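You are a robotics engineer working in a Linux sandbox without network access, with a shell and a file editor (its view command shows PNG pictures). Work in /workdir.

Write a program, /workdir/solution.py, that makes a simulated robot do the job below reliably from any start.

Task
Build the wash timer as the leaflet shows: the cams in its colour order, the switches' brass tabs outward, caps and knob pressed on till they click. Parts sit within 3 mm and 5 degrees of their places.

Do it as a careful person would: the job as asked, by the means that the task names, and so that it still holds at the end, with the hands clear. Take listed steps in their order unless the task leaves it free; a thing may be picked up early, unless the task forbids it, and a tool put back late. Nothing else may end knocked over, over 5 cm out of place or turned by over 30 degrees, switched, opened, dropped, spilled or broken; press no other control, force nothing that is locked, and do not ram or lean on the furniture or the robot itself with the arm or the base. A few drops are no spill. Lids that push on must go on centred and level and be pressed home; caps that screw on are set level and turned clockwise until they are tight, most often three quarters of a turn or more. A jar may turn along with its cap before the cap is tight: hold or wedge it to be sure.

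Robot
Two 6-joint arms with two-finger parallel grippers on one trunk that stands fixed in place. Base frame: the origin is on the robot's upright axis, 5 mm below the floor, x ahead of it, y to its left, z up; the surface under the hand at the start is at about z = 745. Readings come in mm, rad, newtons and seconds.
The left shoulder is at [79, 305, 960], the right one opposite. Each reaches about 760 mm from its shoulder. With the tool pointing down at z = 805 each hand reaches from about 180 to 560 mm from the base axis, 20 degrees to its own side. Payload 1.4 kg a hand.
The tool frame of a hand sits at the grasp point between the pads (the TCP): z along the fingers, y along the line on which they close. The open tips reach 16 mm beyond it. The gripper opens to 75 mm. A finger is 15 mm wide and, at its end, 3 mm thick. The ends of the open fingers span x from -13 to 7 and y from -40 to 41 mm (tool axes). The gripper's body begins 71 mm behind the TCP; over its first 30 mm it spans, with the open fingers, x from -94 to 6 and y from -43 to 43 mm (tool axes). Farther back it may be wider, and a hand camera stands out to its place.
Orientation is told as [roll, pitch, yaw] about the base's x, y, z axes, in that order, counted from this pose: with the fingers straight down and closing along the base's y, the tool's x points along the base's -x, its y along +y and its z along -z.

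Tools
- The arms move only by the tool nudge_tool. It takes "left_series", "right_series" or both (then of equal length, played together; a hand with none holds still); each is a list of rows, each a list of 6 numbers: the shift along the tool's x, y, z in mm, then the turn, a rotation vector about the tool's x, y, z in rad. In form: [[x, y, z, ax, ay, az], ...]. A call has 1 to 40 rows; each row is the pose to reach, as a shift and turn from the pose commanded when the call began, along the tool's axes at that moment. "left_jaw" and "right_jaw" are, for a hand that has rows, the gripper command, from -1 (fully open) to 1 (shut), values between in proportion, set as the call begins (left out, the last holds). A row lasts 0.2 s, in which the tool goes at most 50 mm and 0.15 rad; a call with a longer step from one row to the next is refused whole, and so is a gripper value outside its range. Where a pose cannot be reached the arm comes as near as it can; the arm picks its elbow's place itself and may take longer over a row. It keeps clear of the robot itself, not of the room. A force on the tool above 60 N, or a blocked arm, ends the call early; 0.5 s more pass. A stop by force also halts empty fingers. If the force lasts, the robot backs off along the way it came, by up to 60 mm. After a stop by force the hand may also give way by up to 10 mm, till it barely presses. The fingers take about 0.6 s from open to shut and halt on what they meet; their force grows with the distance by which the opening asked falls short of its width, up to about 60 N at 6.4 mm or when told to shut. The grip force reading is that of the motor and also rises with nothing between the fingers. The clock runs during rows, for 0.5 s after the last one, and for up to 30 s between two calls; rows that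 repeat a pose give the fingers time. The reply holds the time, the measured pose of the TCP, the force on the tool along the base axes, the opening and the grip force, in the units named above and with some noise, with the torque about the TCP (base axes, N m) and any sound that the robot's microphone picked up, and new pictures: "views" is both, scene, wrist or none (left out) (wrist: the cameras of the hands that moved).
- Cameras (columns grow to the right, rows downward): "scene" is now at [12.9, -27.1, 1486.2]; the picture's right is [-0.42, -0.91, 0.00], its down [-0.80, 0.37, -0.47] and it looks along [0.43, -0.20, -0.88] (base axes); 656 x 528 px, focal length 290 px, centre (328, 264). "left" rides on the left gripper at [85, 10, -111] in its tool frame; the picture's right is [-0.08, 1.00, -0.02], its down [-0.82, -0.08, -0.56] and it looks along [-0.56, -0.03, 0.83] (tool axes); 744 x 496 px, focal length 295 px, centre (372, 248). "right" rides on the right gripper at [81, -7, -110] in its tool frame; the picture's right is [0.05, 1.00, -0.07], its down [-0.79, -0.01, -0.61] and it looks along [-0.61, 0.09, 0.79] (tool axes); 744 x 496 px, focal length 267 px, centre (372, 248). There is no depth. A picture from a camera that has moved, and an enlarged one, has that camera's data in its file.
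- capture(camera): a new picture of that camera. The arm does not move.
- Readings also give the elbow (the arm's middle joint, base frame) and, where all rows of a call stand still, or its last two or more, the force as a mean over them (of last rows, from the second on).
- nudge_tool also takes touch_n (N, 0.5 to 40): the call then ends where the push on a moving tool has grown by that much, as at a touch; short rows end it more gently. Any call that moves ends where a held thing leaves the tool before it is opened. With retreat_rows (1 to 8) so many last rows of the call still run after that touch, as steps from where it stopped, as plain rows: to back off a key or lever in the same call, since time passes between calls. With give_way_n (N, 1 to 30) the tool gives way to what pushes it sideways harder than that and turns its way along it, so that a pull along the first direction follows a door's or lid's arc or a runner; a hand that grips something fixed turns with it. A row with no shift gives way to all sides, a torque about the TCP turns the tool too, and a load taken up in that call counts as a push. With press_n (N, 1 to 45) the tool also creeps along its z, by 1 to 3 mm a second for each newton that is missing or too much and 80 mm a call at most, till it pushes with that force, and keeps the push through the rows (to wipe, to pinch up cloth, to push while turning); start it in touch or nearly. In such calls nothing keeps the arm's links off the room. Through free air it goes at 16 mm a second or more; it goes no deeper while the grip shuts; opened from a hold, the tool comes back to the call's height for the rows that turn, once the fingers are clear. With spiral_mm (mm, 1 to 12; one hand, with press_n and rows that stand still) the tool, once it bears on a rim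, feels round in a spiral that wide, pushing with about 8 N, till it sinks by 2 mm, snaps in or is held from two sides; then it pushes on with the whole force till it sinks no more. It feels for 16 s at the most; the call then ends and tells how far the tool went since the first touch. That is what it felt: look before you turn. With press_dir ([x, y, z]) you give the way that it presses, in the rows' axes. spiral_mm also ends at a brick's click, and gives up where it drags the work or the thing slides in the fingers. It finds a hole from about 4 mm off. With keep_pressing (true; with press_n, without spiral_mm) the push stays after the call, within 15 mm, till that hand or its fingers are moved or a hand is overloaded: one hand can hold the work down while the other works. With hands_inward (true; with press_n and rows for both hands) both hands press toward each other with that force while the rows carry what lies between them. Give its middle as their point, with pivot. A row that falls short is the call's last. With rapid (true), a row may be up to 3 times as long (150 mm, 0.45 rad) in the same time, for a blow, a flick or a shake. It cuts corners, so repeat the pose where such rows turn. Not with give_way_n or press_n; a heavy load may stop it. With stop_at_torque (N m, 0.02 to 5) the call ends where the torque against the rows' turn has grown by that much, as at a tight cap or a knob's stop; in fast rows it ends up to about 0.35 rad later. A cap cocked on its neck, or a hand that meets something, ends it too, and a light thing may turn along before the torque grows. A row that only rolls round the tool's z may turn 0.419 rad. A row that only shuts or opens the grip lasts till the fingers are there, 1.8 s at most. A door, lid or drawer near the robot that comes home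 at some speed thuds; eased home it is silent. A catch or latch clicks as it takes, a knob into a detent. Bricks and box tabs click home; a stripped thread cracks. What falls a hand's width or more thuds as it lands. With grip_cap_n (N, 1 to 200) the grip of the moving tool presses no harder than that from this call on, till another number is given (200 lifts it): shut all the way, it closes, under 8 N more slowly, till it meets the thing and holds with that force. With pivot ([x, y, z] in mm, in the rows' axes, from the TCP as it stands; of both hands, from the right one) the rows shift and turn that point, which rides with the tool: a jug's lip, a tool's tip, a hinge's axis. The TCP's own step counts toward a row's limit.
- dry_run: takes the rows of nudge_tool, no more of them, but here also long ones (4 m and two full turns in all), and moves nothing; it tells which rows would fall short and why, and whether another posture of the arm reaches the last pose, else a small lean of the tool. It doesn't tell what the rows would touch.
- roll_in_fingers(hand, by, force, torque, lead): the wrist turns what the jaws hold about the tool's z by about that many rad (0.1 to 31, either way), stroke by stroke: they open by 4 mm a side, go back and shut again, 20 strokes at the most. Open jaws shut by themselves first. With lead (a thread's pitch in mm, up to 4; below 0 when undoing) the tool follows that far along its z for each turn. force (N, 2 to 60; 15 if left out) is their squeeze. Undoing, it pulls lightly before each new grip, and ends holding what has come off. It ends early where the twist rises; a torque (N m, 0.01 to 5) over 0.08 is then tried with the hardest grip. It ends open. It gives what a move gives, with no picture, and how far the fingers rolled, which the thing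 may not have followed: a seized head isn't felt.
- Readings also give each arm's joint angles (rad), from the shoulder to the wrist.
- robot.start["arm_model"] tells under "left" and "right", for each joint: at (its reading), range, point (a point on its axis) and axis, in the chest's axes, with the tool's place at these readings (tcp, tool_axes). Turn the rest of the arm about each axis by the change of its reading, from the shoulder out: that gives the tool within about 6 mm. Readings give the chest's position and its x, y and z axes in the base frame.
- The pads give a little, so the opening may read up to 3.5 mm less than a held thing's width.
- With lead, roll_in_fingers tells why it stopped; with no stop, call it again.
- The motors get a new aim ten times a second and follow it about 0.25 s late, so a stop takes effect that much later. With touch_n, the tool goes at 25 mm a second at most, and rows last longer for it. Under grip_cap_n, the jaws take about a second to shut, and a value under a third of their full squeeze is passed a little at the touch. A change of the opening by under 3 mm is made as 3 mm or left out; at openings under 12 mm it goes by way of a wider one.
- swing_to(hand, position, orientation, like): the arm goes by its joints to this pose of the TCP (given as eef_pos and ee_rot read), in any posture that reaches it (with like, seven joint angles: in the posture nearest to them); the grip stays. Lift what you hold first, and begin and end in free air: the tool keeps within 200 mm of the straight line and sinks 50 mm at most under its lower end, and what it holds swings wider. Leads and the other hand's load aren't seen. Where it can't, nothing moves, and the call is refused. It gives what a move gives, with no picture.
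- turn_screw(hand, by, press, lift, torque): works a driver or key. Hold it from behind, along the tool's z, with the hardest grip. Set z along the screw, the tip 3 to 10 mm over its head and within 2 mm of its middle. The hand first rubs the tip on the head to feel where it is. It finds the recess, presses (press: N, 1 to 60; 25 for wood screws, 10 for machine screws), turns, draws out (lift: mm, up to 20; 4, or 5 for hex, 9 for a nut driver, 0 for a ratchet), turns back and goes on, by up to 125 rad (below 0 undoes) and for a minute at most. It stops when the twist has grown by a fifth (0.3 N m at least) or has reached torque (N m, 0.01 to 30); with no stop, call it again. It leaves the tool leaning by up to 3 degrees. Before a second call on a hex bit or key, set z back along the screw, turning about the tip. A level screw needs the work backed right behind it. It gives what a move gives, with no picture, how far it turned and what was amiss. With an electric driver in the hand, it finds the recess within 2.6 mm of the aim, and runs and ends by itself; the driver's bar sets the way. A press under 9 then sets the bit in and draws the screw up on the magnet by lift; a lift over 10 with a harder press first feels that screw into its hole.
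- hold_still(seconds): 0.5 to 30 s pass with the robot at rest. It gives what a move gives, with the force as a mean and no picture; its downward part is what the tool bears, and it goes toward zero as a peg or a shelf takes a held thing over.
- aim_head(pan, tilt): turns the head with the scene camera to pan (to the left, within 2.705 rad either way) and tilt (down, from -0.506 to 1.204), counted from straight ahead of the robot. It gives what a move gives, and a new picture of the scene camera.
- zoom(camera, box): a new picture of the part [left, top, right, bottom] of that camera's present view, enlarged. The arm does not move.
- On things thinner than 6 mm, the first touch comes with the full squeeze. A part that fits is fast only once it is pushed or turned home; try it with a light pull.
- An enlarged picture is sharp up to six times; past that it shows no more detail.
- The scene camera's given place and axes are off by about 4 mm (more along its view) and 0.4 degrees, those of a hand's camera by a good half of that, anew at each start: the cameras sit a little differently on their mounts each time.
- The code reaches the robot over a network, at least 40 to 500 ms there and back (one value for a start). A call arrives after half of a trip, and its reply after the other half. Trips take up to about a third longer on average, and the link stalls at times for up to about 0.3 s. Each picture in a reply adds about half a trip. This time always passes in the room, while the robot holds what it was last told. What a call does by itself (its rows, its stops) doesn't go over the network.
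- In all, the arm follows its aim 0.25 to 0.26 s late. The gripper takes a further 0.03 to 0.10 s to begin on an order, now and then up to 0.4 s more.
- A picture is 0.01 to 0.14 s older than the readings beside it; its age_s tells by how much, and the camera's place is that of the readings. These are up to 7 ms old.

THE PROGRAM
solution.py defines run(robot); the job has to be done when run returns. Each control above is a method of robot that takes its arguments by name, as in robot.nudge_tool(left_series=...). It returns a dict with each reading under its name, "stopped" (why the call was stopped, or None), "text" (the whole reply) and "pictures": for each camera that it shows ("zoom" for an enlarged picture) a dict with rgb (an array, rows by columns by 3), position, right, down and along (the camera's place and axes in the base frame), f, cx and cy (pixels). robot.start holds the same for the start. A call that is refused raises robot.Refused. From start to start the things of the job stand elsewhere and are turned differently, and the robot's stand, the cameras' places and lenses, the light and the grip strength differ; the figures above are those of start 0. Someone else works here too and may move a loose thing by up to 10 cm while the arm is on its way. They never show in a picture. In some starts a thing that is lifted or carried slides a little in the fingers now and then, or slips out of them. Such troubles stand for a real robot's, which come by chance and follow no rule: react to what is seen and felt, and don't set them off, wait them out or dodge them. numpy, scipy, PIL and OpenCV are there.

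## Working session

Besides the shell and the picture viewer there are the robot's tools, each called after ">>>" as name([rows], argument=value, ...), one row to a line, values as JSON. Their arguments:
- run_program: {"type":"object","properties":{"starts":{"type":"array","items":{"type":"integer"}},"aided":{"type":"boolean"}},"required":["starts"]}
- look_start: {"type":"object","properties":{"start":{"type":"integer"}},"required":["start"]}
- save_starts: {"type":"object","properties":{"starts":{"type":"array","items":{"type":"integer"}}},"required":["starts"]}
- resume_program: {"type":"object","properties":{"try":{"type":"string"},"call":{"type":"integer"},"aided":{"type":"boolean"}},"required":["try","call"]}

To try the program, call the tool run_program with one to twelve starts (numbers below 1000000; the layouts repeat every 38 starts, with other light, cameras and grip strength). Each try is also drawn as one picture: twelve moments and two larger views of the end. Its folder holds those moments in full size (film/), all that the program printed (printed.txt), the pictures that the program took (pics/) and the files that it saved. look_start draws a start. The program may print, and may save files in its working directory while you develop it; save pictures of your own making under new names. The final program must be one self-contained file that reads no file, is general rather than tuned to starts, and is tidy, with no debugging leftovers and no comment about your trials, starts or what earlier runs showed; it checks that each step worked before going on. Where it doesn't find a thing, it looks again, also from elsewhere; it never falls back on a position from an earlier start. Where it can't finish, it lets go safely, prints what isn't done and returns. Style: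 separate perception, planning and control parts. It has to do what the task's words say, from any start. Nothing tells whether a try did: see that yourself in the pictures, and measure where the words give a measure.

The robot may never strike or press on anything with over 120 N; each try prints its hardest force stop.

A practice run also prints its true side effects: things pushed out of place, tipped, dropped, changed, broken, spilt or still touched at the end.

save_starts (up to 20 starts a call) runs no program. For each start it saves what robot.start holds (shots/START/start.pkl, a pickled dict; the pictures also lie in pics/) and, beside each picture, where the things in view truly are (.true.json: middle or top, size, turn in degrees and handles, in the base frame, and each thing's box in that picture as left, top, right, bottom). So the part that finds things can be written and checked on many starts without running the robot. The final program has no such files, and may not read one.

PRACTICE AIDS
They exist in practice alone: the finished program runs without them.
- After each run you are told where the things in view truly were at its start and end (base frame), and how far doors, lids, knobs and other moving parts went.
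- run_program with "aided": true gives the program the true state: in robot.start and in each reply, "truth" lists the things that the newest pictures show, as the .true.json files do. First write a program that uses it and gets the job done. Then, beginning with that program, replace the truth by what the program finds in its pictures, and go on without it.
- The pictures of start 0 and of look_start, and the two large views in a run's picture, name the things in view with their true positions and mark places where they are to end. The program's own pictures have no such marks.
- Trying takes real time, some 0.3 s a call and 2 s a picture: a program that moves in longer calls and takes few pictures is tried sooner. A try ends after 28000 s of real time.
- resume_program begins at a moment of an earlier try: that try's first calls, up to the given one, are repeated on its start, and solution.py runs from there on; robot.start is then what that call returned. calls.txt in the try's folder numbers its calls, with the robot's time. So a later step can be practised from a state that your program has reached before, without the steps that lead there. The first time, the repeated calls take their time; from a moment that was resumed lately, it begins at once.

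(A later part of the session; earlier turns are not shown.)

```bash
cd /workdir && cat src/40_finding.py
```

```text
# ==================================================================================================
# PERCEPTION: finding the things on the table
# ==================================================================================================

TABLE_GUESS = 742.0
WORK_AREA = np.array([[110.0, -820.0], [830.0, 820.0]])
HUES = {"red": 2, "orange": 26, "yellow": 52, "green": 140, "blue": 222}
LYING = np.array([4, 4, 2, 0.01, 0.01, 0.1])      # freedom of a thing that lies on the table


@dataclass(eq=False)
class Part:
    kind: Kind
    pose: np.ndarray
    score: float = 0.0

    @property
    def place(self):
        return self.pose[:3, 3]

    @property
    def sure(self):
        """Whether it matches too well to be something else; fine teeth always match less well."""
        return self.score > (0.6 if self.kind is RATCHET else 0.75)


def plan_of(view, area, z, step, blur=1.0):
    return Plan(view, level_pose(*area[0], z), area[1] - area[0], step, blur)


def turns_of(period, step):
    return np.arange(0, period - step / 2, step) if period else [0.0]


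def find_gearbox(view, table, shape, guesses=()):
    plan = plan_of(view, WORK_AREA, table + DECK, 2.0)
    spots = plan.search(*face_edges(GEARBOX.shape, DECK), turns_of(np.pi * 2, 4 * DEG), 8, 40)
    guesses = [*guesses, *(spot.pose @ level_pose(0, 0, -DECK, turn)
                           for spot in spots for turn in (0, np.pi))]
    freedom = [15, 15, 15, 0.005, 0.005, 0.1]
    best = ranked(fit(view, shape, guess, freedom, (8, 6, 4, 3, 2, 2)) for guess in guesses)[0]
    return track(view, shape, best.pose, 20, freedom)


def colour_mismatch(rgb, colour):
    """From 0 to 1: how unlike a white-balanced sample is to a named colour."""
    hue, saturation, _ = cv2.cvtColor(np.float32([[rgb]]), cv2.COLOR_RGB2HSV)[0, 0]
    vivid = np.clip((saturation - 0.12) / 0.15, 0, 1)
    if colour not in HUES:
        return vivid
    return min(1, abs(wrap(hue - HUES[colour], 360)) / 60 + (1 - vivid) / 2)


def ring(pose, radius, z):
    return apply(pose, at_height(circle(radius), z))


def best_turn(view, kind, pose):
    """The turn about its middle at which a disc agrees best with the view."""
    points, directions = (at_height(values, z) for values, z in
                          zip(face_edges(kind.shape, kind.height), (kind.height, 0)))
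    weights = np.where(length(points[:, :2]) < 19, 3.0, 1.0)
    blur = max(1.0, round(0.25 * view.focal / view.depth(pose[:3, 3])))
    poses = [pose @ level_pose(0, 0, 0, turn) for turn in turns_of(kind.period, 2 * DEG)]
    pixels, tangents = np.stack([view.trace(each, points, directions) for each in poses], 1)
    return poses[np.argmax(view.support(pixels, tangents, blur) @ weights)]


def search_pattern(kind):
    """The outline by which a kind is searched, and the turns in which it is tried."""
    if kind is SWITCH:
        return *face_edges(kind.shape, PLATE), turns_of(np.pi, 6 * DEG)
    if kind is BRIDGE:
        return *face_edges(kind.shape, PLATE), turns_of(np.pi, 2 * DEG)
    radii = {RATCHET: (23.8, 5.4), DIAL: (28, 25.8, 18.2, 5.4), SPACER: (8, 4.45), CAP: (8,),
             KNOB: (14.2, 11)}.get(kind, (23, 5.4))
    shape = [Prism(circle(radius), 0, spacing=radius / 8) for radius in radii]
    return *face_edges(shape, 0), [0.0]


def narrowing(view, pose, start):
    """Reaches in pixels for a fit whose guess may be off by start (mm)."""
    reach = max(4.0, start * view.focal / view.depth(pose[:3, 3]))
    return [*np.geomspace(reach, 2, 2 + int(np.log2(reach / 2) * 1.3)), 2]


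def flat_contrast(view, pose):
    """How sharp an edge the view shows where a disc at this pose has the flat of its hole."""
    grid = np.stack(np.meshgrid(np.linspace(-3.6, 3.6, 19), np.arange(-4.2, -2.55, 0.1)), -1)
    rows = view.sample(view.project(apply(pose, at_height(grid, PLATE))))
    return np.sqrt(length(rows[3:] - rows[:-3])).mean(1).max()


def settle(view, kind, pose, freedom):
    """Fits a part whose middle is known to a millimetre or two, in whatever turn."""
    def fitted(guess):
        return fit(view, kind.shape, guess, freedom, narrowing(view, pose, 2))

    if kind is SWITCH:
        return ranked(fitted(pose @ level_pose(0, 0, 0, turn)) for turn in (0, np.pi))[0]
    if kind.period <= np.pi:
        return fitted(pose)
    match = fitted(best_turn(view, kind, fitted(best_turn(view, kind, pose)).pose))
    if kind is RATCHET:
        poses = [match.pose @ level_pose(0, 0, 0, tooth * 12 * DEG) for tooth in range(30)]
        match.pose = max(poses, key=lambda each: flat_contrast(view, each))
    return match


def track(view, shape, guess, reach, freedom, axes=np.eye(3), turns=(0.0,), depths=(0.0,)):
    """Fits a thing within reach of a guess, several times over, as like edges may mislead."""
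    sight = unit(guess[:3, 3] - view.eye)
    blur = round(max(2, max(0.5, reach / 30) * view.focal / view.depth(guess[:3, 3])))
    seeds = [guess] + [pose for depth in depths for pose in
                       slide(view, shape, shifted(guess, depth * sight), reach, turns, 3, blur)]
    best = ranked(fit(view, shape, seed, freedom, narrowing(view, seed, error), axes)
                  for seed in seeds for error in (1.5, 5))[0]
    for _ in range(2):
        again, slid = (fit(view, shape, seed, freedom, (6, 4, 3, 2, 2, 2), axes, guess)
                       for seed in (best.pose, *slide(view, shape, best.pose, 4)))
        best = max((best, again, slid), key=lambda match: match.score + 0.02 * (match is again))
    return best


def colour_penalty(view, part, white):
    """What to take off a match's score because its colour is wrong."""
    kind = part.kind
    if kind in (CAP, KNOB):
        radius = kind.shape[0].outline.max()
        body, ground = (view.colour(ring(part.pose, r, kind.height - 4)) / white
                        for r in (radius - 1.5, radius + 6))
        return 0.3 * colour_mismatch(body + 0.2, "white") + 0.3 * (body.sum() > 0.9 * ground.sum())
    face = view.colour(ring(part.pose, 12 if kind is not SWITCH else 7, PLATE)) / white
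    for colour, cam in CAMS.items():
        if kind is cam:
            return 0.4 * colour_mismatch(face, colour)
    if kind is RATCHET:
        return 0.3 * max(0, colour_mismatch(face, "yellow") - 0.3)
    return 0.0


def footprint(kind, pose):
    """The convex outline of a thing as seen from above."""
    corners = np.vstack([at_height(prism.outline, z) for prism in kind.shape
                         for z in (prism.z0, prism.z1)])
    return outline_of(apply(pose, corners))


def distance_to(outline, points):
    """Distance of points from a convex outline, below zero inside; a little short at corners."""
    sides = unit(np.roll(outline, -1, 0) - outline)
    normals = sides[:, ::-1] * [1, -1]
    normals *= np.sign(((outline - outline.mean(0)) * normals).sum(1))[:, None]
    return (np.asarray(points)[..., :2] @ normals.T - (outline * normals).sum(1)).max(-1)


def find_parts(view, wanted, area, table, white, taken):
    """What looks like the wanted parts in an area, outside the outlines that are taken."""
    plans, spots, found = {}, {}, []
    for kind, count in wanted.items():
        if kind.height not in plans:
            plans[kind.height] = plan_of(view, area, table + 2 + kind.height, 1.0)
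        family = "cams" if kind in CAMS.values() else kind
        if family not in spots:
            tries = 12 if family in ("cams", RATCHET) else 40 if kind is CAP else 2 * count + 6
            spots[family] = plans[kind.height].search(*search_pattern(kind), tries, 12)
        for spot in spots[family]:
            if all(distance_to(outline, spot.pose[:3, 3]) > 0 for outline in taken):
                match = settle(view, kind, raised(spot.pose, -kind.height), LYING)
                part = Part(kind, match.pose)
                part.score = match.score - colour_penalty(view, part, white)
                found.append(part)
    return found


def best_parts(found, wanted):
    """The best matches that do not overlap, up to the wanted number of each kind."""
    parts = []
    for part in ranked(found):
        room = sum(other.kind is part.kind for other in parts) < wanted[part.kind]
        if part.score > 0.55 and room and all(
                distance_to(footprint(other.kind, other.pose), part.place) > 3 for other in parts):
            parts.append(part)
    return parts


def find_near(view, part, reach):
    """A lying part within reach of where it is thought to be."""
    kind, matches = part.kind, [Match(part.pose, 0.0)]
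    half = length(footprint(kind, np.eye(4))).max() + reach + 3
    area = part.place[:2] + np.array([[-half], [half]])
    plan = plan_of(view, area, part.place[2] + kind.height, 0.7, 1.3)
    turns = yaw_of(part.pose) + (np.arange(-20, 21, 2) * DEG if kind.period else np.zeros(1))
    for spot in plan.search(*face_edges(kind.shape, kind.height), turns, 4, 4):
        if length(spot.pose[:2, 3] - part.place[:2]) < reach:
            matches.append(settle(view, kind, raised(spot.pose, -kind.height),
                                  [5, 5, 5, 0.01, 0.01, 0.1]))
    return ranked(matches)[0].pose


def find_trays(view, table, facing):
    """Poses of the trays, which lie about square to the table and have a bright rim."""
    def brightness(pose):
        lines = at_height([RIM.points * scale for scale in (0.98, 1, 1.02)], 0)
        inner, rim, outer = view.sample(view.project(apply(pose, lines))) @ [2, 0, -1]
        return np.tanh((rim - np.maximum(inner, outer)) / 20).sum()

    plan = plan_of(view, WORK_AREA, table + TRAY_RIM, 2.0, 1.5)
    spots = plan.search(RIM.points, RIM.directions, facing + np.arange(-44, 45) * DEG, 2, 200)
    shifts = [level_pose(x, y, 0) for x in range(-16, 17) for y in range(-16, 17)]
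    return [raised(max((spot.pose @ shift for shift in shifts), key=brightness), -TRAY_RIM)
            for spot in spots if spot.score > 0.45]


def find_leaflet(view, table):
    """The pose of the leaflet, which leans on the table and faces the robot."""
    points, directions = (at_height(values[::4], 0) for values in face_edges(LEAFLET, 0))
    feet = np.stack(np.meshgrid(np.arange(420, 1000, 7), np.arange(-700, 700, 6)), -1)
    feet = at_height(feet.reshape(-1, 2), table + 4)
    guesses = []
    for facing in np.arange(-60, 61, 3) * DEG:
        rotation = rot_z(facing - np.pi / 2) @ rot_x(LEAFLET_LEAN)
        spots = feet[np.abs(np.arctan2(feet[:, 1], feet[:, 0]) - facing) < 30 * DEG]
        pixels = view.project(spots[:, None] + points @ rotation.T)
        _, tangents = view.trace(make_pose(rotation, spots.mean(0)), points, directions)
        scores = (view.support(pixels, tangents, 3.0) * view.inside(pixels)).mean(1)
        guesses.append(Match(make_pose(rotation, spots[scores.argmax()]), scores.max()))
    return ranked(fit(view, LEAFLET, guess.pose, [20, 20, 10, 0.05, 0.05, 0.1], (10, 8, 5, 3, 2))
                  for guess in ranked(guesses)[:4])[0]


def name_colours(samples):
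    """Gives each of six white-balanced samples one of the cams' colours."""
    costs = np.array([[colour_mismatch(rgb, colour) ** 2 for colour in CAMS] for rgb in samples])
    rows, columns = linear_sum_assignment(costs)
    return [list(CAMS)[k] for k in columns] if costs[rows, columns].max() < 0.5 else None


def read_leaflet(view, leaflet):
    """The cams' colours from the bottom up, as steps 3 to 8 call for them."""
    samples = []
    for step in range(3, 9):
        left, bottom, right, top = leaflet_panel(step)
        icon = circle(4, right - 11, top - 8.7) * [1, 0.6] + [0, 0.4 * (top - 8.7)]
        cam, paper = (view.colour(apply(leaflet, at_height(outline, 0)))
                      for outline in (icon, circle(3, left + 10, bottom + 8)))
        samples.append(cam / paper)
    return name_colours(samples)
```

```bash
cd /workdir && cat src/47_looking.py && cat src/70_skills.py
```

```text
# ==================================================================================================
# PERCEPTION: looking with the head and with the hands
# ==================================================================================================

def surroundings(kind, pose, margin):
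    """Corners of a box round a thing."""
    outline = footprint(kind, np.eye(4))
    box = rectangle(*(outline.min(0) - margin), *(outline.max(0) + margin))
    top = max(prism.z1 for prism in kind.shape)
    return apply(pose, np.vstack([at_height(box, 0), at_height(box, top)]))


class HeadEye:
    """What the head camera tells."""

    ZOOM = 4

    def __init__(self, link):
        self.link = link

    def view(self):
        """One sharp view of the table, pieced together from enlarged pictures."""
        wide = self.link.picture("scene")
        rgb = np.asarray(wide["rgb"], np.float32)
        height, width = (extent // self.ZOOM for extent in rgb.shape[:2])
        top = height // 6

        def tile(x, y):
            picture = self.link.picture("scene", (x, y, x + width, y + height))
            sharp = cv2.resize(np.float32(picture["rgb"]), (self.ZOOM * width, self.ZOOM * height))
            small = cv2.resize(sharp, (width, height), interpolation=cv2.INTER_AREA)
            gain = np.median((rgb[y:y + height, x:x + width] + 1) / (small + 1), (0, 1))
            return np.clip(sharp * gain, 0, 255).astype(np.uint8)

        mosaic = np.vstack([np.hstack([tile(column * width, top + row * height)
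                                       for column in range(self.ZOOM)]) for row in range(3)])
        return View(dict(wide, rgb=mosaic, f=wide["f"] * self.ZOOM, cx=wide["cx"] * self.ZOOM,
                         cy=(wide["cy"] - top) * self.ZOOM))

    def turn(self, pan):
        """Turns the head by this much from where it looked at the start."""
        start = self.link.robot.start["head pan, tilt"]
        if abs(self.link.reading["head pan, tilt"][0] - start[0] - pan) > 0.05:
            self.link.act("aim_head", pan=start[0] + pan, tilt=start[1])

    def gearbox_unmoved(self, world):
        wide = View(self.link.picture("scene"))
        box = wide.box_round(surroundings(GEARBOX, world.gearbox, 10), self.ZOOM)
        match = fit(View(self.link.picture("scene", box)), assembly_shape(world.fitted),
                    world.gearbox, LYING)
        NOTE("unmoved", True, score=match.score, d=difference(match.pose, world.gearbox))  # DEV
        return match.score > 0.5 and length(difference(match.pose, world.gearbox)[:2]) < 2


class HandEye:
    """What the camera of one hand tells."""

    def __init__(self, arm):
        self.arm = arm

    def view(self, points, blockers=(), zoom=5.0):
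        """An enlarged view of some points, taken when the arm has come to rest."""
        arm = self.arm
        for last_try in (False, False, True):
            camera = arm.camera
            picture = arm.link.picture(arm.side, camera.box_round(points, zoom))
            crept = length(picture["position"] - apply(arm.read_pose, arm.model.given_mount[:3, 3]))
            if crept < 1.3 or last_try:
                break
            arm.link.act("hold_still", seconds=0.5)
        hand = [hull_planes(piece) for piece in apply(arm.tool, hand_solids(arm.opening))]
        return View(picture, camera.pose, [*hand, *blockers])

    def own_place(self, gearbox):
        """The camera's pose, told from how the gearbox looks from here."""
        view = self.view(surroundings(GEARBOX, gearbox, 45))
        match = track(view, GEARBOX.shape, gearbox, 60, [30, 30, 30, 0.1, 0.1, 0.1],
                      turns=(-0.08, 0, 0.08))
        SHOW("own", view, GEARBOX.shape, match)  # DEV
        return Match(gearbox @ invert(match.pose) @ view.pose, match.score)

    def gearbox(self, guess, seats, held, reach):
        """The gearbox within reach of a guess, with these seats filled and that part held."""
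        blockers = solids_of(held.kind.shape, self.arm.tool @ held.pose) if held else []
        view = self.view(surroundings(GEARBOX, guess, reach), blockers)
        shape = assembly_shape(seats)
        match = track(view, shape, guess, reach, [5, 5, 5, 0.005, 0.005, 0.05])
        SHOW("gearbox", view, shape, match, guess=guess, seats=len(seats))  # DEV
        if match.score < 0.47:
            raise Trouble("the gearbox is not where it was")
        return match.pose

    def lying(self, part, reach, others):
        """The pose of a part on the table, among other loose parts."""
        kind, freedom = part.kind, [5, 5, 5, 0.01, 0.01, 0.05]
        pillars = [solid for other in others if other.kind is SPACER and kind is not SPACER
                   for solid in solids_of(SPACER.shape, other.pose)]
        view = self.view(surroundings(kind, part.pose, reach + 3), pillars)
        guess = find_near(view, part, reach) if reach > 10 else part.pose
        match = track(view, kind.shape, guess, 8, freedom, depths=(-8, 0, 8))
        again = settle(view, kind, match.pose, freedom)
        match = again if again.score > match.score + 0.04 else match
        SHOW("lying", view, part.kind.shape, match, guess=part.pose, kind=part.kind.name)  # DEV
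        if match.score < 0.5:
            raise Trouble(f"the {part.kind.name} is not where it was")
        return match.pose

    def seated(self, gearbox, seats, seat, turn):
        """How the part on a seat sits, in the gearbox's frame; seats are those filled before."""
        poses = [gearbox @ level_pose(seat.x, 0, z, turn)
                 for z in np.arange(seat.z, seat.entry + 4, 3)]
        shape = [prism for prism in assembly_shape(seats) if prism.z1 > seat.z + 1]
        for guesses in (poses[:1], poses):
            corners = np.vstack([surroundings(seat.kind, pose, 8) for pose in guesses])
            view = self.view(corners, solids_of(shape, gearbox))
            match = ranked(fit(view, seat.kind.shape, pose, [0.7, 0.7, 3, 0.02, 0.02, 0.1],
                               narrowing(view, pose, error))
                           for pose in guesses for error in (1, 3))[0]
            if match.score > 0.7:
                break
        SHOW("seated", view, seat.kind.shape, match, guess=poses[0], kind=seat.kind.name)  # DEV
        return Match(invert(gearbox) @ match.pose, match.score)

    def is_free(self, held, spot):
        """Whether nothing lies where the held part is to be set down."""
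        outline = footprint(held.kind, spot)
        grid = np.stack(np.meshgrid(*map(np.arange, outline.min(0) - 4, outline.max(0) + 4)), -1)
        points = at_height(grid[distance_to(outline, grid) < 2], spot[2, 3] + 4)
        load = hull_planes(surroundings(held.kind, self.arm.tool @ held.pose, 0))
        view = self.view(points, [load], 2)
        seen = np.all([view.sees(points + shift) for shift in at_height(circle(9)[::8], 0)], 0)
        edges = length(view.sample(view.project(points), view.field(0))) > 0.8
        SHOW("free", view, held.kind.shape, Match(spot, (edges & seen).sum()), kind=held.kind.name, seen=seen.mean())  # DEV
        return (edges & seen).sum() < 35

    def held(self, kind, guess):
        """The pose of a part between the fingers, in the tool frame."""
        tool = self.arm.tool
        view = self.view(surroundings(kind, tool @ guess, 6))
        match = track(view, kind.shape, tool @ guess, 6, [3, 2, 3, 0.02, 0.1, 0.06], tool[:3, :3])
        SHOW("held", view, kind.shape, match, guess=tool @ guess, kind=kind.name, tool=tool, opening=self.arm.opening)  # DEV
        if match.score < 0.3:
            raise Trouble(f"the {kind.name} does not sit in the fingers as it should")
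        return invert(tool) @ match.pose


# ==================================================================================================
# CONTROL: what a hand does with the parts
# ==================================================================================================

@dataclass
class Held:
    part: Part
    grasp: Grasp
    pose: np.ndarray                              # of the part, in the tool frame

    @property
    def kind(self):
        return self.part.kind


class Hand:
    """An arm with its camera, and the part that it holds."""

    HOVER, CHAMFER = 7.0, 1.2
    DRAG_FORCE, TRAY_FORCE, LONGEST_DRAG = 3.5, 1.5, 90.0
    PRESS_FORCES = (6, 12, 19, 26, 32, 38, 43, 48, 53)
    SEARCH = [(0, 0), (0, 0), *polar(1.1, np.arange(4) * np.pi / 2),
              *polar(1.9, (np.arange(6) + 0.5) * np.pi / 3)]

    def __init__(self, link, side):
        self.arm = Arm(link, side)
        self.eye = HandEye(self.arm)
        self.held = None
        self.drift = np.zeros(3)                  # between this hand's sight and the head's

    def travel(self, world, tool, opening=None):
        hang = 34 if self.held and self.held.kind is SPACER else 0
        self.arm.travel(tool, world.table + TRAVEL_HEIGHT + hang, opening)

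    def calibrate(self, world):
        """Learns the arm's errors from views of the gearbox. Tells whether these agree."""
        arm, sightings = self.arm, []
        for joints in viewing_postures(arm.model, world, 10):
            with suppress(Trouble):               # a view from short of the posture may do as well
                self.travel(world, arm.model.tool(joints), FULL_OPENING)
            camera = self.eye.own_place(world.gearbox)
            if camera.score > 0.65:
                sightings.append((arm.joints, camera.pose))
                if len(sightings) in (1, 3):
                    arm.model, _ = arm.model.fitted_to(sightings)
        if len(sightings) < 6:
            return False
        arm.model, misses = arm.model.fitted_to(sightings)
        NOTE("calibrated", True, worst=misses, zeros=arm.model.zeros / DEG, mount=(arm.model.mount - arm.model.given_mount)[:3, 3])  # DEV
        NOTE("sightings", side=arm.side, sightings=sightings, mount=arm.model.given_mount)  # DEV
        return (misses < 5).sum() >= 6

    def search(self, world, tool, wanted):
        """Looks from a pose for missing parts on the table below."""
        self.travel(world, tool, 0)
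        area = tool[:2, 3] + np.array([[-140], [140]])
        view = self.eye.view(at_height(rectangle(*area.ravel()), world.table))
        SHOW("search", view, GEARBOX.shape, Match(world.gearbox, 0), area=area)  # DEV
        world.add_parts(view, wanted, area, np.full(3, 180.0))
        NOTE("search", True, at=tool[:2, 3], missing=[kind.name for kind in world.missing(wanted)], low=sorted((round(float(part.score), 2), part.kind.name, part.place.round().tolist()) for part in world.loose)[:2])  # DEV

    def find(self, world, part, tool_for):
        """A part's pose as this hand sees it. None if that calls for a new plan, and is noted."""
        model, seen = self.arm.model, self.eye.lying(part, 26, world.loose)
        NOTE("seen", True, d=difference(seen, part.pose) / [1, 1, 1, DEG, DEG, DEG])  # DEV
        if not part.kind.period:
            seen = turned(seen, UP * (yaw_of(part.pose) - yaw_of(seen)), seen[:3, 3])
        off, tool = difference(seen, part.pose), tool_for(seen)
        short = length(difference(model.tool(model.joints(tool)), tool)[:3]) > 1.5
        if abs(off[5]) > 8 * DEG or short and length(off[:3] - self.drift) > 3:
            part.pose, self.drift = level_pose(*part.place, yaw_of(seen)), off[:3]
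            return None
        self.drift = np.zeros(3)
        return seen

    def descend(self, tool, beyond):
        """Goes down to a pose, aiming a little beyond; comes up if something is in the way."""
        self.arm.move(raised(tool, -beyond), speed=22, free=False)
        NOTE("down", True, miss=difference(tool, self.arm.tool) / [1, 1, 1, DEG, DEG, DEG])  # DEV
        if self.arm.tool[2, 3] > tool[2, 3] + 5:
            self.arm.move(raised(self.arm.tool, 30), free=False)
            raise Trouble("something is in the way of the fingers")

    def take(self, world, part, grasp):
        """Picks a part up. Tells whether it lay as planned; if not, it is left lying."""
        arm, kind, tips = self.arm, part.kind, grasp.height
        opening = widest_opening(world.obstacles([part]), part.pose @ grasp.pose, grasp.width)
        self.travel(world, raised(part.pose @ grasp.pose, 66 - tips / 2), opening)
        seen = self.find(world, part, lambda pose: pose @ grasp.pose)
        if seen is None:
            return False
        above = kind.height - tips + 8
        arm.move(raised(seen @ grasp.pose, 60 - tips / 2), raised(seen @ grasp.pose, above))
        first = seen  # DEV
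        seen = self.eye.lying(Part(kind, seen), 6, world.loose)
        NOTE("seen2", True, d=difference(seen, first) / [1, 1, 1, DEG, DEG, DEG], miss=difference(raised(seen @ grasp.pose, above), arm.tool) / [1, 1, 1, DEG, DEG, DEG])  # DEV
        arm.settle(raised(seen @ grasp.pose, above - 2), 3.0)
        self.descend(seen @ grasp.pose, 0.5 if tips else 2.5)
        self.shut_on(part, grasp, seen)
        arm.move(raised(arm.tool, 25))
        self.look_at_held()
        NOTE("taken", True, w=arm.opening, d=difference(self.held.pose, invert(grasp.pose)) / [1, 1, 1, DEG, DEG, DEG])  # DEV
        return True

    def shut(self, grasp):
        self.arm.grip(0)
        if not grasp.width - 8 < self.arm.opening < grasp.width + 2:
            self.arm.grip(self.arm.opening + 8)
            raise Trouble(f"the fingers missed the {grasp.kind.name}")

    def shut_on(self, part, grasp, pose):
        self.shut(grasp)
        pose = invert(self.arm.tool) @ pose
        self.held = Held(part, grasp, shifted(pose, [0, -pose[1, 3], 0]))

    def drag(self, world, drag):
        """Pulls a part along with the shut fingers pressed on it. Tells if it lay as planned."""
        arm, part = self.arm, drag.part
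        self.travel(world, drag.hover(part.pose, 55), 0)
        seen = self.find(world, part, drag.tool)
        if seen is None:
            return False
        arm.move(drag.hover(seen, 50), drag.hover(seen, 16))
        seen = self.eye.lying(Part(part.kind, seen), 6, world.loose)
        arm.settle(raised(drag.tool(seen), 6), 2.0)
        arm.move(raised(drag.tool(seen), -4), speed=20, free=False)
        start, force = arm.tool, -self.DRAG_FORCE * UP
        arm.push(arm.joints, force)
        NOTE("pressed", True, miss=difference(arm.tool, drag.tool(seen)) / [1, 1, 1, DEG, DEG, DEG])  # DEV
        way = drag.way / np.ceil(length(drag.way) / self.LONGEST_DRAG - 0.01)
        arm.follow(arm.line(start, shifted(start, way), 30), free=False,
                   force=force + 0.4 * self.DRAG_FORCE * unit(way))
        arm.push(arm.joints, np.zeros(3))
        arm.move(raised(arm.tool, 55))
        return True

    def relocate(self, world, plan):
        """Carries the gearbox just clear of the table, or slides a tray over it."""
        arm, pose, opening = self.arm, plan.start, 36
        self.travel(world, raised(plan.tool(pose), 65), opening)
        if plan.grasp.kind is GEARBOX:
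            pose = self.eye.gearbox(pose, world.fitted, None, 15)
        arm.settle(raised(plan.tool(pose), 50), 3.0)
        arm.move(plan.tool(pose), speed=20, free=False)
        NOTE("down", True, miss=difference(plan.tool(pose), arm.tool) / [1, 1, 1, DEG, DEG, DEG])  # DEV
        self.shut(plan.grasp)
        end = plan.goal @ invert(plan.start) @ arm.tool
        try:
            if plan.grasp.kind is GEARBOX:
                arm.carry(end, 16)
            else:
                pull = self.TRAY_FORCE * unit(difference(end, arm.tool)[:3])
                arm.follow(arm.line(arm.tool, end, 25), free=False, force=pull)
            NOTE("slid", True, w=arm.opening, way=difference(plan.goal, plan.start) / [1, 1, 1, DEG, DEG, DEG], miss=difference(arm.tool, end) / [1, 1, 1, DEG, DEG, DEG])  # DEV
        finally:
            arm.grip(opening)
        arm.move(raised(arm.tool, 55), speed=40, free=False)

    def check_grip(self):
        if self.held and self.arm.opening < self.held.grasp.width - 8:
            name, self.held = self.held.kind.name, None
            raise Trouble(f"the {name} has slipped out")

    def look_at_held(self):
        self.check_grip()
        self.held.pose = self.eye.held(self.held.kind, self.held.pose)

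    def let_go(self, rise):
        self.arm.grip(self.held.grasp.opening)
        self.held = None
        self.arm.move(raised(self.arm.tool, rise), speed=40, free=False)

    def set_down(self, world, spot):
        """Sets the held part down at a spot, unless something lies there."""
        arm, held = self.arm, self.held
        self.travel(world, raised(spot, 62) @ invert(held.pose))
        self.look_at_held()
        world.reserved.append(footprint(held.kind, spot))
        if not self.eye.is_free(held, spot):
            raise Trouble("something lies where a part was to be set down")
        arm.move(raised(spot, 20) @ invert(held.pose))
        self.descend(spot @ invert(held.pose), 7)
        world.reserved.pop()
        pose = arm.tool @ held.pose
        held.part.pose = level_pose(*pose[:2, 3], spot[2, 3], yaw_of(pose))
        self.let_go(30)

    def put_back(self, world):
        """Lowers the held part where it was taken until it rests on something, and lets go."""
        tool = self.held.part.pose @ self.held.grasp.pose
        self.travel(world, raised(tool, 40))
        self.arm.move(raised(tool, -5), speed=20, free=False)
        self.let_go(30)

    def aim(self, world, gearbox, entry):
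        """Trims the wrist until lowering the shoulder alone brings the part to the entry.

        Gives the gearbox's pose and the shoulder's angle at the entry.
        """
        arm, held = self.arm, self.held
        lever = POST_X / 2 if held.kind is BRIDGE else PIN_Y if held.kind.period else 0
        for tolerance in (0.6, 0.6, 0.7, 0.8, 0.9, 1.0, np.inf):
            self.check_grip()
            gearbox = self.eye.gearbox(gearbox, world.fitted, held, 4)
            miss = difference(gearbox @ entry, arm.tool @ held.pose)
            if length(miss[3:]) > 7 * DEG or length(miss[:2]) > 15:
                raise Trouble(f"the {held.kind.name} cannot be lined up")
            jacobian = arm.model.jacobian(arm.joints, held.pose[:3, 3])[[0, 1, 2, 5]]
            step = np.zeros(6)
            step[[1, 3, 4, 5]] = np.linalg.solve(jacobian[:, [1, 3, 4, 5]], miss[[0, 1, 2, 5]])
            trim = step * [0, 0, 0, 1, 1, 1]
            NOTE("aim", True, miss=miss / [1, 1, 1, DEG, DEG, DEG], left=jacobian @ trim / [1, 1, 1, DEG], trim=trim[3:] / DEG)  # DEV
            if length(jacobian @ trim * [1, 1, 0, lever]) < tolerance:
                break
            arm.follow([arm.joints + trim])
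        return gearbox, arm.joints[1] + step[1]

    def thread(self, world, gearbox, seat, turn):
        """Brings the hovering part onto its shaft, pins or post. Gives the gearbox's pose."""
        arm, held = self.arm, self.held

        def nod(angle):
            step = (angle - arm.joints[1]) * np.eye(6)[1]
            arm.follow(np.linspace(arm.joints, arm.joints + step, 5)[1:], free=False)

        def offset():
            return (invert(gearbox) @ arm.tool @ held.pose)[:3, 3] - [seat.x, 0, seat.entry]

        drift = np.zeros(2)                       # of the part from where it is aimed
        for spot in self.SEARCH:
            entry = level_pose(*spot - drift + [seat.x, 0], seat.entry - self.CHAMFER, turn)
            gearbox, touch = self.aim(world, gearbox, entry)
            per_mm = -1 / arm.model.jacobian(arm.joints, held.pose[:3, 3])[2, 1]
            for depth in (5, 9):
                if offset()[2] > -4:
                    nod(touch + per_mm * depth)
                    NOTE("tap", True, depth=depth, at=offset())  # DEV
            self.look_at_held()
            gearbox = self.eye.gearbox(gearbox, world.fitted, held, 4)
            NOTE("tapped", True, kind=held.kind.name, at=difference(invert(gearbox) @ arm.tool @ held.pose, level_pose(seat.x, 0, seat.entry, turn)) / [1, 1, 1, DEG, DEG, DEG], az=(invert(gearbox) @ arm.tool)[:2, 0])  # DEV
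            if offset()[2] < -2.5 and length(offset()[:2]) < 5:
                return gearbox
            drift = np.clip(drift + 0.7 * (offset()[:2] - spot), -1.2, 1.2)
            nod(arm.joints[1] - per_mm * (self.HOVER - offset()[2]))
        raise Trouble(f"the {held.kind.name} does not go on")

    def put_on(self, world, seat, turn):
        """Puts the held part on its seat and lets go."""
        held, gearbox, clicks = self.held, world.gearbox, self.arm.link.clicks

        def tool_at(height):
            return gearbox @ level_pose(seat.x, 0, height, turn) @ invert(held.pose)

        self.travel(world, tool_at(SHAFT_TOP + 32))
        self.look_at_held()
        gearbox = self.eye.gearbox(gearbox, world.fitted, held, 15)
        NOTE("gearbox", True, d=difference(gearbox, world.gearbox) / [1, 1, 1, DEG, DEG, DEG])  # DEV
        world.gearbox = level_pose(*gearbox[:2, 3], world.table, yaw_of(gearbox))
        self.arm.move(tool_at(SHAFT_TOP + 24), tool_at(seat.entry + self.HOVER), speed=35)
        gearbox = self.thread(world, gearbox, seat, turn)
        self.lower(gearbox, seat, turn, clicks)

    def lower(self, gearbox, seat, turn, clicks):
        """Takes the threaded part down to its seat, and lets go."""
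        arm, held = self.arm, self.held
        height = (invert(gearbox) @ arm.tool @ held.pose)[2, 3]
        start, end = (gearbox @ level_pose(seat.x, 0, z, turn) @ invert(held.pose)
                      for z in (height, seat.z - 1))
        if seat.clicks:
            self.press(raised(arm.tool, -2), clicks)
        else:
            arm.follow(arm.line(start, end, 25), free=False)
        NOTE("lowered", True, at=difference(invert(gearbox) @ arm.tool @ held.pose, level_pose(seat.x, 0, seat.z, turn)) / [1, 1, 1, DEG, DEG, DEG])  # DEV
        self.let_go(max(30, SHAFT_TOP - 10 - seat.z))

    def press(self, tool, clicks):
        """Presses down from a pose, ever harder, until more than so many clicks have been heard."""
        arm = self.arm
        for force in self.PRESS_FORCES:
            heard = arm.link.clicks > clicks
            arm.push(arm.model.joints(tool), -UP * force)
            NOTE("press", True, f=force, at=difference(arm.tool, tool) / [1, 1, 1, DEG, DEG, DEG], F=np.array(arm.read("contact_force")))  # DEV
            if heard or arm.link.clicks > clicks and force > 20:
                break
        arm.push(arm.joints, np.zeros(3))

    def press_on_top(self, world, top, offset, clicks):
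        """Presses on a point with the ends of the shut fingers."""
        arm, tool = self.arm, pressing_pose(self.arm.model, top, offset)
        self.travel(world, raised(tool, 20), 0)
        arm.settle(raised(tool, 4), 1.2)
        arm.move(raised(tool, -4), speed=20, free=False)
        NOTE("ontop", True, miss=difference(tool, arm.tool) / [1, 1, 1, DEG, DEG, DEG], lean=180 - lean_of(tool) / DEG)  # DEV
        self.press(raised(arm.tool, -1), clicks)
        arm.move(raised(arm.tool, 30), free=False)

    def inspect(self, world, seat, move):
        """Looks at a seat from above it. Gives the gearbox's pose and the part's, if it is on."""
        tool = world.gearbox @ level_pose(seat.x, 0, SHAFT_TOP + 40, move.turn) @ move.grasp.pose
        for first_look in (True, False):
            off = difference(tool, self.arm.tool)
            if not first_look or length(off[:2]) > 20 or length(off[3:]) > 0.2:
                self.travel(world, tool, move.grasp.opening)
            try:
                gearbox = self.eye.gearbox(world.gearbox, world.fitted + [seat], None, 10)
            except Trouble:
                continue
            match = self.eye.seated(gearbox, world.fitted, seat, move.turn)
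            NOTE("seated", True, kind=seat.kind.name, score=match.score, at=difference(match.pose, level_pose(seat.x, 0, seat.z, move.turn)) / [1, 1, 1, DEG, DEG, DEG])  # DEV
            if match.score > 0.6 and match.pose[2, 3] > seat.z - PLATE / 2:
                return gearbox, match.pose
        raise Trouble(f"the {seat.kind.name} is not to be seen on its seat")

    def make_sure(self, world, seat, move, clicks):
        """Sets a part right if need be. Tells whether it is home and square, or has clicked."""
        arm = self.arm
        for offset in (0, 2.5, -2.5, 5, None):
            gearbox, pose = self.inspect(world, seat, move)
            home = pose[2, 3] < seat.z + 2.5
            askew = seat.kind.period and abs(wrap(yaw_of(pose) - move.turn)) > 3.5 * DEG
            done = arm.link.clicks > clicks if seat.clicks else home and not askew
            if done or offset is None:
                return done
            if seat.clicks:
                top = apply(gearbox @ seat.pose, [0, 0, seat.kind.height + 1])
                self.press_on_top(world, top, offset, clicks)
                arm.grip(move.grasp.opening)
            else:
                tool = gearbox @ level_pose(*pose[:3, 3], move.turn) @ move.grasp.pose
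                arm.settle(raised(tool, seat.kind.height + 4), 2.0)
                arm.move(raised(tool, 1), speed=20, free=False)
                self.shut_on(move.part, move.grasp, gearbox @ pose)
                self.look_at_held()
                self.lower(gearbox, seat, move.turn, clicks)
```

```bash
cd /workdir && sed -n 1,380p src/50_planning.py
```

```text
# ==================================================================================================
# PLANNING
# ==================================================================================================

FULL_OPENING = 75.0
TIP = np.array([-3.5, 0.0, 16.0])                 # middle of the fingers' ends, in the tool frame
FINGER = np.array([[16, -10.5, 3, 3], [0, -24, 5, 5], [-15, -38, 6, 8], [-58, -80, 7, 24]], float)
"""Sections of a finger: z, least x, greatest x, thickness."""
TRAVEL_HEIGHT = 175.0                             # clears the gearbox
BASE_PLATE = (np.eye(4), rectangle(-120, -442, 170, 442), 905.0)      # of the robot, with a margin
MAST = (np.eye(4), rectangle(-200, -110, 70, 110), 1600.0)            # which bears the robot's head
TILTS = np.array([-30, -22, -12, 0, 10, 18, 26, 32, 37, 42]) * DEG
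AZIMUTHS = np.arange(24) * 15 * DEG
RIM_HANDLES = [level_pose(-132, 0, 0, np.pi / 2), level_pose(-80, -128, 0), level_pose(-80, 128, 0)]


@dataclass(eq=False)
class Seat:
    """Where a part belongs on the gearbox, and the height at which it meets its shaft or posts."""

    kind: Kind
    x: float
    z: float
    entry: float
    clicks: bool = False

    @property
    def pose(self):
        return level_pose(self.x, 0, self.z)


def assembly_steps(colours):
    """The leaflet's steps in their order."""
    seats = [Seat(RATCHET, 0, DECK, SHAFT_TOP)]
    for layer, colour in enumerate(colours):
        z = PLINTH + layer * PLATE
        seats += [Seat(SWITCH, PIN_X, z, PIN_TOP), Seat(CAMS[colour], 0, z, SHAFT_TOP)]
    top = DECK + PILLAR + PLATE
    seats += [Seat(SPACER, x, DECK, POST_TOP) for x in (POST_X, -POST_X)]
    seats += [Seat(BRIDGE, 0, DECK + PILLAR, SHAFT_TOP)]
    seats += [Seat(CAP, x, top, POST_TOP, clicks=True) for x in (POST_X, -POST_X)]
    return seats + [Seat(DIAL, 0, top, SHAFT_TOP), Seat(KNOB, 0, top + PLATE, SHAFT_TOP, True)]


class Obstacles:
    """Things in the way, each as a convex outline and the height of its top."""

    def __init__(self, blocks):
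        """A block is a pose, an outline in its frame and the top in its frame."""
        self.normals, self.offsets, self.tops = [], [], []
        for pose, outline, top in blocks:
            corners = apply(pose, at_height(outline, top))
            normals = polar(1, yaw_of(pose) + np.arange(12) * np.pi / 6)
            self.normals.append(normals)
            self.offsets.append((corners[:, :2] @ normals.T).max(0))
            self.tops.append(corners[:, 2].max())
        self.normals, self.offsets = np.array(self.normals), np.array(self.offsets)
        self.tops = np.array(self.tops)

    def distances(self, points, which=slice(None)):
        """Per obstacle and point, the distance as seen from above."""
        return (self.normals[which] @ points[:, :2].T - self.offsets[which, :, None]).max(1)

    def gaps(self, points, radii=0.0):
        """Per obstacle, how far it is from the nearest of some spheres; 20 stands for far."""
        near = (self.tops > points[:, 2].min() - 20) & (self.distances(points[:1])[:, 0] < 230)
        apart = np.maximum(self.distances(points, near), points[:, 2] - self.tops[near, None])
        gaps = np.full(len(near), 20.0)
        gaps[near] = (apart - radii).min(1, initial=20.0)
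        return gaps


class Setbacks:
    """The grasps and drags that have failed, so that the next try may differ from them."""

    def __init__(self):
        self.grasp_costs = np.zeros((len(SIDES), len(TILTS), len(AZIMUTHS)))
        self.drags = []

    def note(self, action):
        if isinstance(action, Move):
            self.grasp_costs += action.grasp.likeness()
        elif isinstance(action, Drag):
            self.drags.append(action)

    def drag_cost(self, rotation):
        return sum(np.exp(-(length(to_rotvec(rotation @ drag.rotation.T)) / 0.5) ** 2)
                   for drag in self.drags)


@dataclass
class World:
    """What is known of the table and the things on it."""

    gearbox: np.ndarray
    leaflet: np.ndarray
    trays: list = field(default_factory=list)
    loose: list = field(default_factory=list)
    fitted: list = field(default_factory=list)
    reserved: list = field(default_factory=list)  # outlines within which nothing is set down
    known_table: np.ndarray = field(default_factory=lambda: np.zeros((0, 2)))  # an outline
    setbacks: Setbacks = field(default_factory=Setbacks)

    @property
    def table(self):
        return self.gearbox[2, 3]

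    def tray_outlines(self):
        return [footprint(TRAY, tray) for tray in self.trays]

    def part_outlines(self):
        return [footprint(part.kind, part.pose) for part in self.loose if part.sure]

    def parts_in(self, tray):
        return [part for part in self.loose if distance_to(footprint(TRAY, tray), part.place) < 0]

    def floor(self, point):
        in_tray = any(distance_to(outline, point) < 0 for outline in self.tray_outlines())
        return self.table + TRAY_FLOOR * in_tray

    def take_in(self, view, gearbox, wanted):
        """Notes where the gearbox, the trays and the missing parts are in a view from the head."""
        self.gearbox = level_pose(*gearbox[:2, 3], self.table, yaw_of(gearbox))
        trays = find_trays(view, self.table, yaw_of(self.leaflet) + np.pi / 2)
        if len(trays) >= len(self.trays) + bool(self.loose):
            self.trays = sorted(trays, key=lambda tray: tray[1, 3])
        self.add_parts(view, wanted, WORK_AREA, view.colour(ring(gearbox, 125, 0)))

    def missing(self, wanted):
        return wanted - Counter(part.kind for part in self.loose if part.sure)

    def add_parts(self, view, wanted, area, white):
        """Notes those of the missing parts that a view shows."""
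        taken = [footprint(GEARBOX, self.gearbox), *self.part_outlines()]
        taken += [apply(pose, at_height(outline, 0))[:, :2] for pose, outline, _ in
                  [*self.pegs(), (levelled(self.leaflet), rectangle(-260, 0, 260, 600), 0)]]
        found = find_parts(view, self.missing(wanted), area, self.table, white, taken)
        for part in found:
            part.pose = level_pose(*part.place[:2], self.floor(part.place), yaw_of(part.pose))
        self.loose = best_parts(self.loose + found, wanted)
        self.known_table = outline_of(np.vstack([self.known_table, footprint(GEARBOX, self.gearbox),
                                                 *self.tray_outlines(), *self.part_outlines()]))

    def pegs(self):
        return [(tray, peg, TRAY_RIM + 1) for tray in self.trays[:1] for peg in TRAY_PEGS]

    def obstacles(self, without=(), seat=None):
        """All but the given parts and the shaft, pins or post of a seat; loose parts first."""
        things = [(part.kind, part.pose) for part in self.loose if part not in without]
        things += [(each.kind, self.gearbox @ each.pose) for each in self.fitted]
        blocks = [(pose, footprint(kind, np.eye(4)), kind.height) for kind, pose in things]
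        blocks += [(self.gearbox, prism.outline, prism.z1 + 1) for prism in GEARBOX.shape
                   if prism.planes is not None and not (
                       seat and prism.z1 > 60 and abs(prism.outline[:, 0].mean() - seat.x) < 1)]
        sides = np.stack([RIM.outline, np.roll(RIM.outline, 1, 0)], 1)
        blocks += [(tray, np.vstack([1.015 * side, 0.985 * side]), TRAY_RIM)
                   for tray in self.trays for side in sides] + self.pegs()
        blocks += [(levelled(self.leaflet), rectangle(-220, back - 10, 220, 200),
                    (back + 25) * np.tan(LEAFLET_LEAN)) for back in range(0, 150, 25)]
        return Obstacles([*blocks, BASE_PLATE, MAST])


def hand_solids(opening):
    """Corners of the convex pieces of the hand, in the tool frame."""
    pieces = [[[x, y, z] for x in (-95, 8) for y in (-80, 80) for z in (-58, -200)]]
    for sign in (-1, 1):
        for sections in zip(FINGER + [1.5, 0, 0, 0], FINGER[1:]):
            pieces.append([[x, sign * (opening / 2 + y), z] for z, x0, x1, thick in sections
                           for x in (x0 - 1.5, x1 + 1.5) for y in (-1, 1.5 * thick + 1)])
    return np.array(pieces)


def hand_spheres():
    """Small spheres that cover the shut hand: centres, radii, and the way each moves on opening."""
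    spheres = []
    for z in (16, 13, 10, 6, 2, -3, -9, -16, -24, -34, -46):
        x0, x1, thick = (np.interp(-z, -FINGER[:, 0], FINGER[:, k]) for k in (1, 2, 3))
        x0 -= np.interp(-z, [-16, 3], [2, 15])    # the backs of the fingers need more room
        spheres += [[x, sign * y, z, (16 - z) / 15, sign] for x in np.linspace(x0, x1, 7)
                    for y in (0, thick) for sign in (-1, 1)]
    spheres += [[x, y, -80, 9, 0] for x in np.linspace(-88, 0, 6) for y in np.linspace(-60, 60, 7)]
    spheres += [[x, 0, -118, 12, 0] for x in (0, 20, 40, 60)]
    spheres += [[x, y, z, 6, 0] for x, z in ((80, -112), (98, -100), (111, -115), (98, -132))
                for y in (-20, 0, 20)]
    spheres += [[-44, 0, z, 42, 0] for z in (-135, -170, -210)]
    spheres = np.array(spheres, float)
    return spheres[:, :3], spheres[:, 3], np.outer(spheres[:, 4], [0, 0.5, 0])


HAND_CENTRES, HAND_RADII, HAND_OPENS = hand_spheres()


def hand_gaps(obstacles, tool, opening):
    return obstacles.gaps(apply(tool, HAND_CENTRES + HAND_OPENS * opening), HAND_RADII)


def hand_clearance(obstacles, tool, opening):
    return hand_gaps(obstacles, tool, opening).min()


def tool_pose(spot, azimuth, tilt):
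    """The fingers' ends at a spot, pointing down and by tilt towards the azimuth."""
    rotation = rot_z(azimuth) @ rot_y(np.pi - tilt)
    bite = TIP + [min(5.5, 9 * tilt), 0, 0]       # tilted fingers bite with their low corner
    lowest = min((rotation @ [x, 0, TIP[2]])[2] for x in FINGER[0, 1:3])
    return make_pose(rotation, np.asarray(spot, float) - [*(rotation @ bite)[:2], lowest])


def grip_of(kind, azimuth):
    """The height at which the fingers' ends take a thing from this azimuth, and its width."""
    if kind in (SWITCH, BRIDGE, TRAY) and abs(wrap(azimuth, np.pi)) > DEG:
        return None
    return {SWITCH: (0, 44), BRIDGE: (0, 34), RATCHET: (0, 50), DIAL: (0, 56), SPACER: (34, 16),
            CAP: (2.5, 16), KNOB: (4, 30), GEARBOX: (0, 10), TRAY: (6, 4)}.get(kind, (0, 46))


@dataclass
class Grasp:
    side: str
    kind: Kind
    tilt: float
    azimuth: float                                # in the part's frame

    @property
    def pose(self):
        """The tool in the part's frame."""
        return tool_pose(UP * self.height, self.azimuth, self.tilt)

    @property
    def height(self):
        return grip_of(self.kind, self.azimuth)[0]

    @property
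    def width(self):
        return grip_of(self.kind, self.azimuth)[1]

    @property
    def opening(self):
        return self.width + 8

    def likeness(self):
        """By side, tilt and azimuth: how like this one each grasp is, from 0 to 1."""
        apart = np.hypot(2 * (TILTS[:, None] - self.tilt), wrap(AZIMUTHS - self.azimuth))
        return np.array([(side == self.side) * np.exp(-(apart / 0.5) ** 2) for side in SIDES])


def posture_cost(model, tool):
    """Infinite where an arm cannot take a pose, and high where it barely can."""
    margin = model.margin(tool)
    return np.inf if margin < 4 * DEG else max(0.0, 1 - margin / (20 * DEG)) ** 2


def cramp(obstacles, tool, grasp):
    """High where the fingers have little room; infinite if they would pinch something else too."""
    room = hand_clearance(obstacles, tool, grasp.opening)
    if room < -1 or room < 5 and hand_clearance(obstacles, tool, grasp.width) < 0.5:
        return np.inf
    return 2 * max(0.0, 1 - room / 4) ** 2 + 3 * max(0.0, 1 - room)


def grasp_costs(models, kind, pose, obstacles, rise=0.0):
    """Cost of each grasp (by side, tilt and azimuth) of a part at a pose and up to rise above."""
    costs = np.full((len(SIDES), len(TILTS), len(AZIMUTHS)), np.inf)
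    for (row, column), _ in np.ndenumerate(costs[0]):
        if grip_of(kind, AZIMUTHS[column]):
            grasp = Grasp("", kind, TILTS[row], AZIMUTHS[column])
            tool = pose @ grasp.pose
            reach = [max(posture_cost(models[side], raised(tool, z)) for z in {0, rise})
                     for side in SIDES]
            if min(reach) < np.inf:
                costs[:, row, column] = (np.array(reach) + 2 * (grasp.tilt - 0.1) ** 2
                                         + cramp(obstacles, raised(tool, 3), grasp))
    return costs


def fitting_costs(models, world, seat, without=()):
    """Cost of each grasp for putting a part on its seat, which a steep tilt makes harder."""
    steep = np.maximum(0, np.abs(TILTS[:, None] / DEG - 5) - 5) ** 2 / 70
    return steep + grasp_costs(models, seat.kind, world.gearbox @ seat.pose,
                               world.obstacles(without, seat), seat.entry - seat.z + 10)


def grasp_at(kind, costs):
    side, row, column = np.unravel_index(costs.argmin(), costs.shape)
    return Grasp(SIDES[side], kind, TILTS[row], AZIMUTHS[column])


def by_turn(costs):
    """Costs of grasps for each of the turns of the part that the azimuths give."""
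    return np.stack([np.roll(costs, -turn, -1) for turn in range(len(AZIMUTHS))])


@cache
def rim_of(kind):
    """Points round the foot of a part."""
    return at_height(along_outline(footprint(kind, np.eye(4)), 6)[0], 1)


def remoteness(points, side):
    """How far points on the table are from the distance at which an arm works best."""
    return np.abs(length(points - SHOULDERS[side][:2]) - 360)


def free_spots(world, part, obstacles, count=4):
    """Places to set a part down for either arm or for both, with the turns in which it fits."""
    grid = np.stack(np.meshgrid(*(np.arange(*limits, 15) for limits in WORK_AREA.T)), -1)
    grid = grid[distance_to(world.known_table, grid) < -25]
    distances = [*obstacles.distances(grid), *(distance_to(area, grid) for area in world.reserved)]
    room = np.min(distances, 0) - grip_of(part.kind, 0)[1] / 2
    grid, room = grid[room > 14], room[room > 14]
    left, right = (remoteness(grid, side) for side in SIDES)
    rim = rim_of(part.kind)[:, :2]
    spots = []
    for effort in (np.maximum(left, right), left + right / 3, right + left / 3):
        wanted = len(spots) + count
        for spot in grid[np.argsort(effort + 4 * np.maximum(0, 30 - room))]:
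            if len(spots) < wanted and all(length(spot - pose[:2, 3]) > 45 for pose, _ in spots):
                rims = [spot + rim @ rot_z(turn)[:2, :2].T for turn in AZIMUTHS]
                fits = [obstacles.distances(each).min() > 9
                        and distance_to(world.known_table, each).max() < 10 for each in rims]
                if any(fits):
                    spots.append((level_pose(*spot, world.floor(spot)), np.array(fits)))
    return spots


def resting_place(models, world, held):
    """A free place at which a hand can set down what it holds."""
    obstacles, grasp = world.obstacles([held.part]), held.grasp
    poses = [spot @ level_pose(0, 0, 0, turn)
             for spot, fits in free_spots(world, held.part, obstacles) for turn in AZIMUTHS[fits]]

    def cost(pose):
        tool = pose @ invert(held.pose)
        return (posture_cost(models[grasp.side], tool)
                + max(0, 4 - hand_clearance(obstacles, raised(tool, 3), grasp.opening)))

    return min([*poses, held.part.pose], key=cost)


@dataclass
class Move:
    """Take a part with a grasp, and fit it in a turn or else set it down at a stopover."""

    cost: float
    part: Part
    grasp: Grasp
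    turn: float = 0.0
    stopover: np.ndarray = None

    @property
    def side(self):
        return self.grasp.side


class Routes:
    """The cheapest ways of one kind of part to its seat, with stopovers to change grip or hand."""

    STOPOVER_COST = 2.0

    def __init__(self, models, world, part, seat):
        self.models, self.world, self.part, self.kind = models, world, part, part.kind
        self.obstacles = world.obstacles([part])
        self.taking = (grasp_costs(models, self.kind, part.pose, self.obstacles)
                       + world.setbacks.grasp_costs)
        self.fitting = by_turn(fitting_costs(models, world, seat, [part]))
        self.fitting[np.abs(wrap(AZIMUTHS, self.kind.period or AZIMUTHS[1])) > DEG] = np.inf
        self.spots, self.setting_down = [], np.full((1, *self.fitting.shape), np.inf)

    def add_stopovers(self):
        self.spots = free_spots(self.world, self.part, self.obstacles)
        if not self.spots:
            return
        stand_in = CAMS["red"] if self.kind in (SWITCH, BRIDGE) else self.kind
        there = np.stack([by_turn(grasp_costs(self.models, stand_in, pose, self.obstacles))
                          for pose, _ in self.spots])
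        there[~np.stack([fits for _, fits in self.spots])] = np.inf
        there[..., [not grip_of(self.kind, azimuth) for azimuth in AZIMUTHS]] = np.inf
        for _ in range(3):
```

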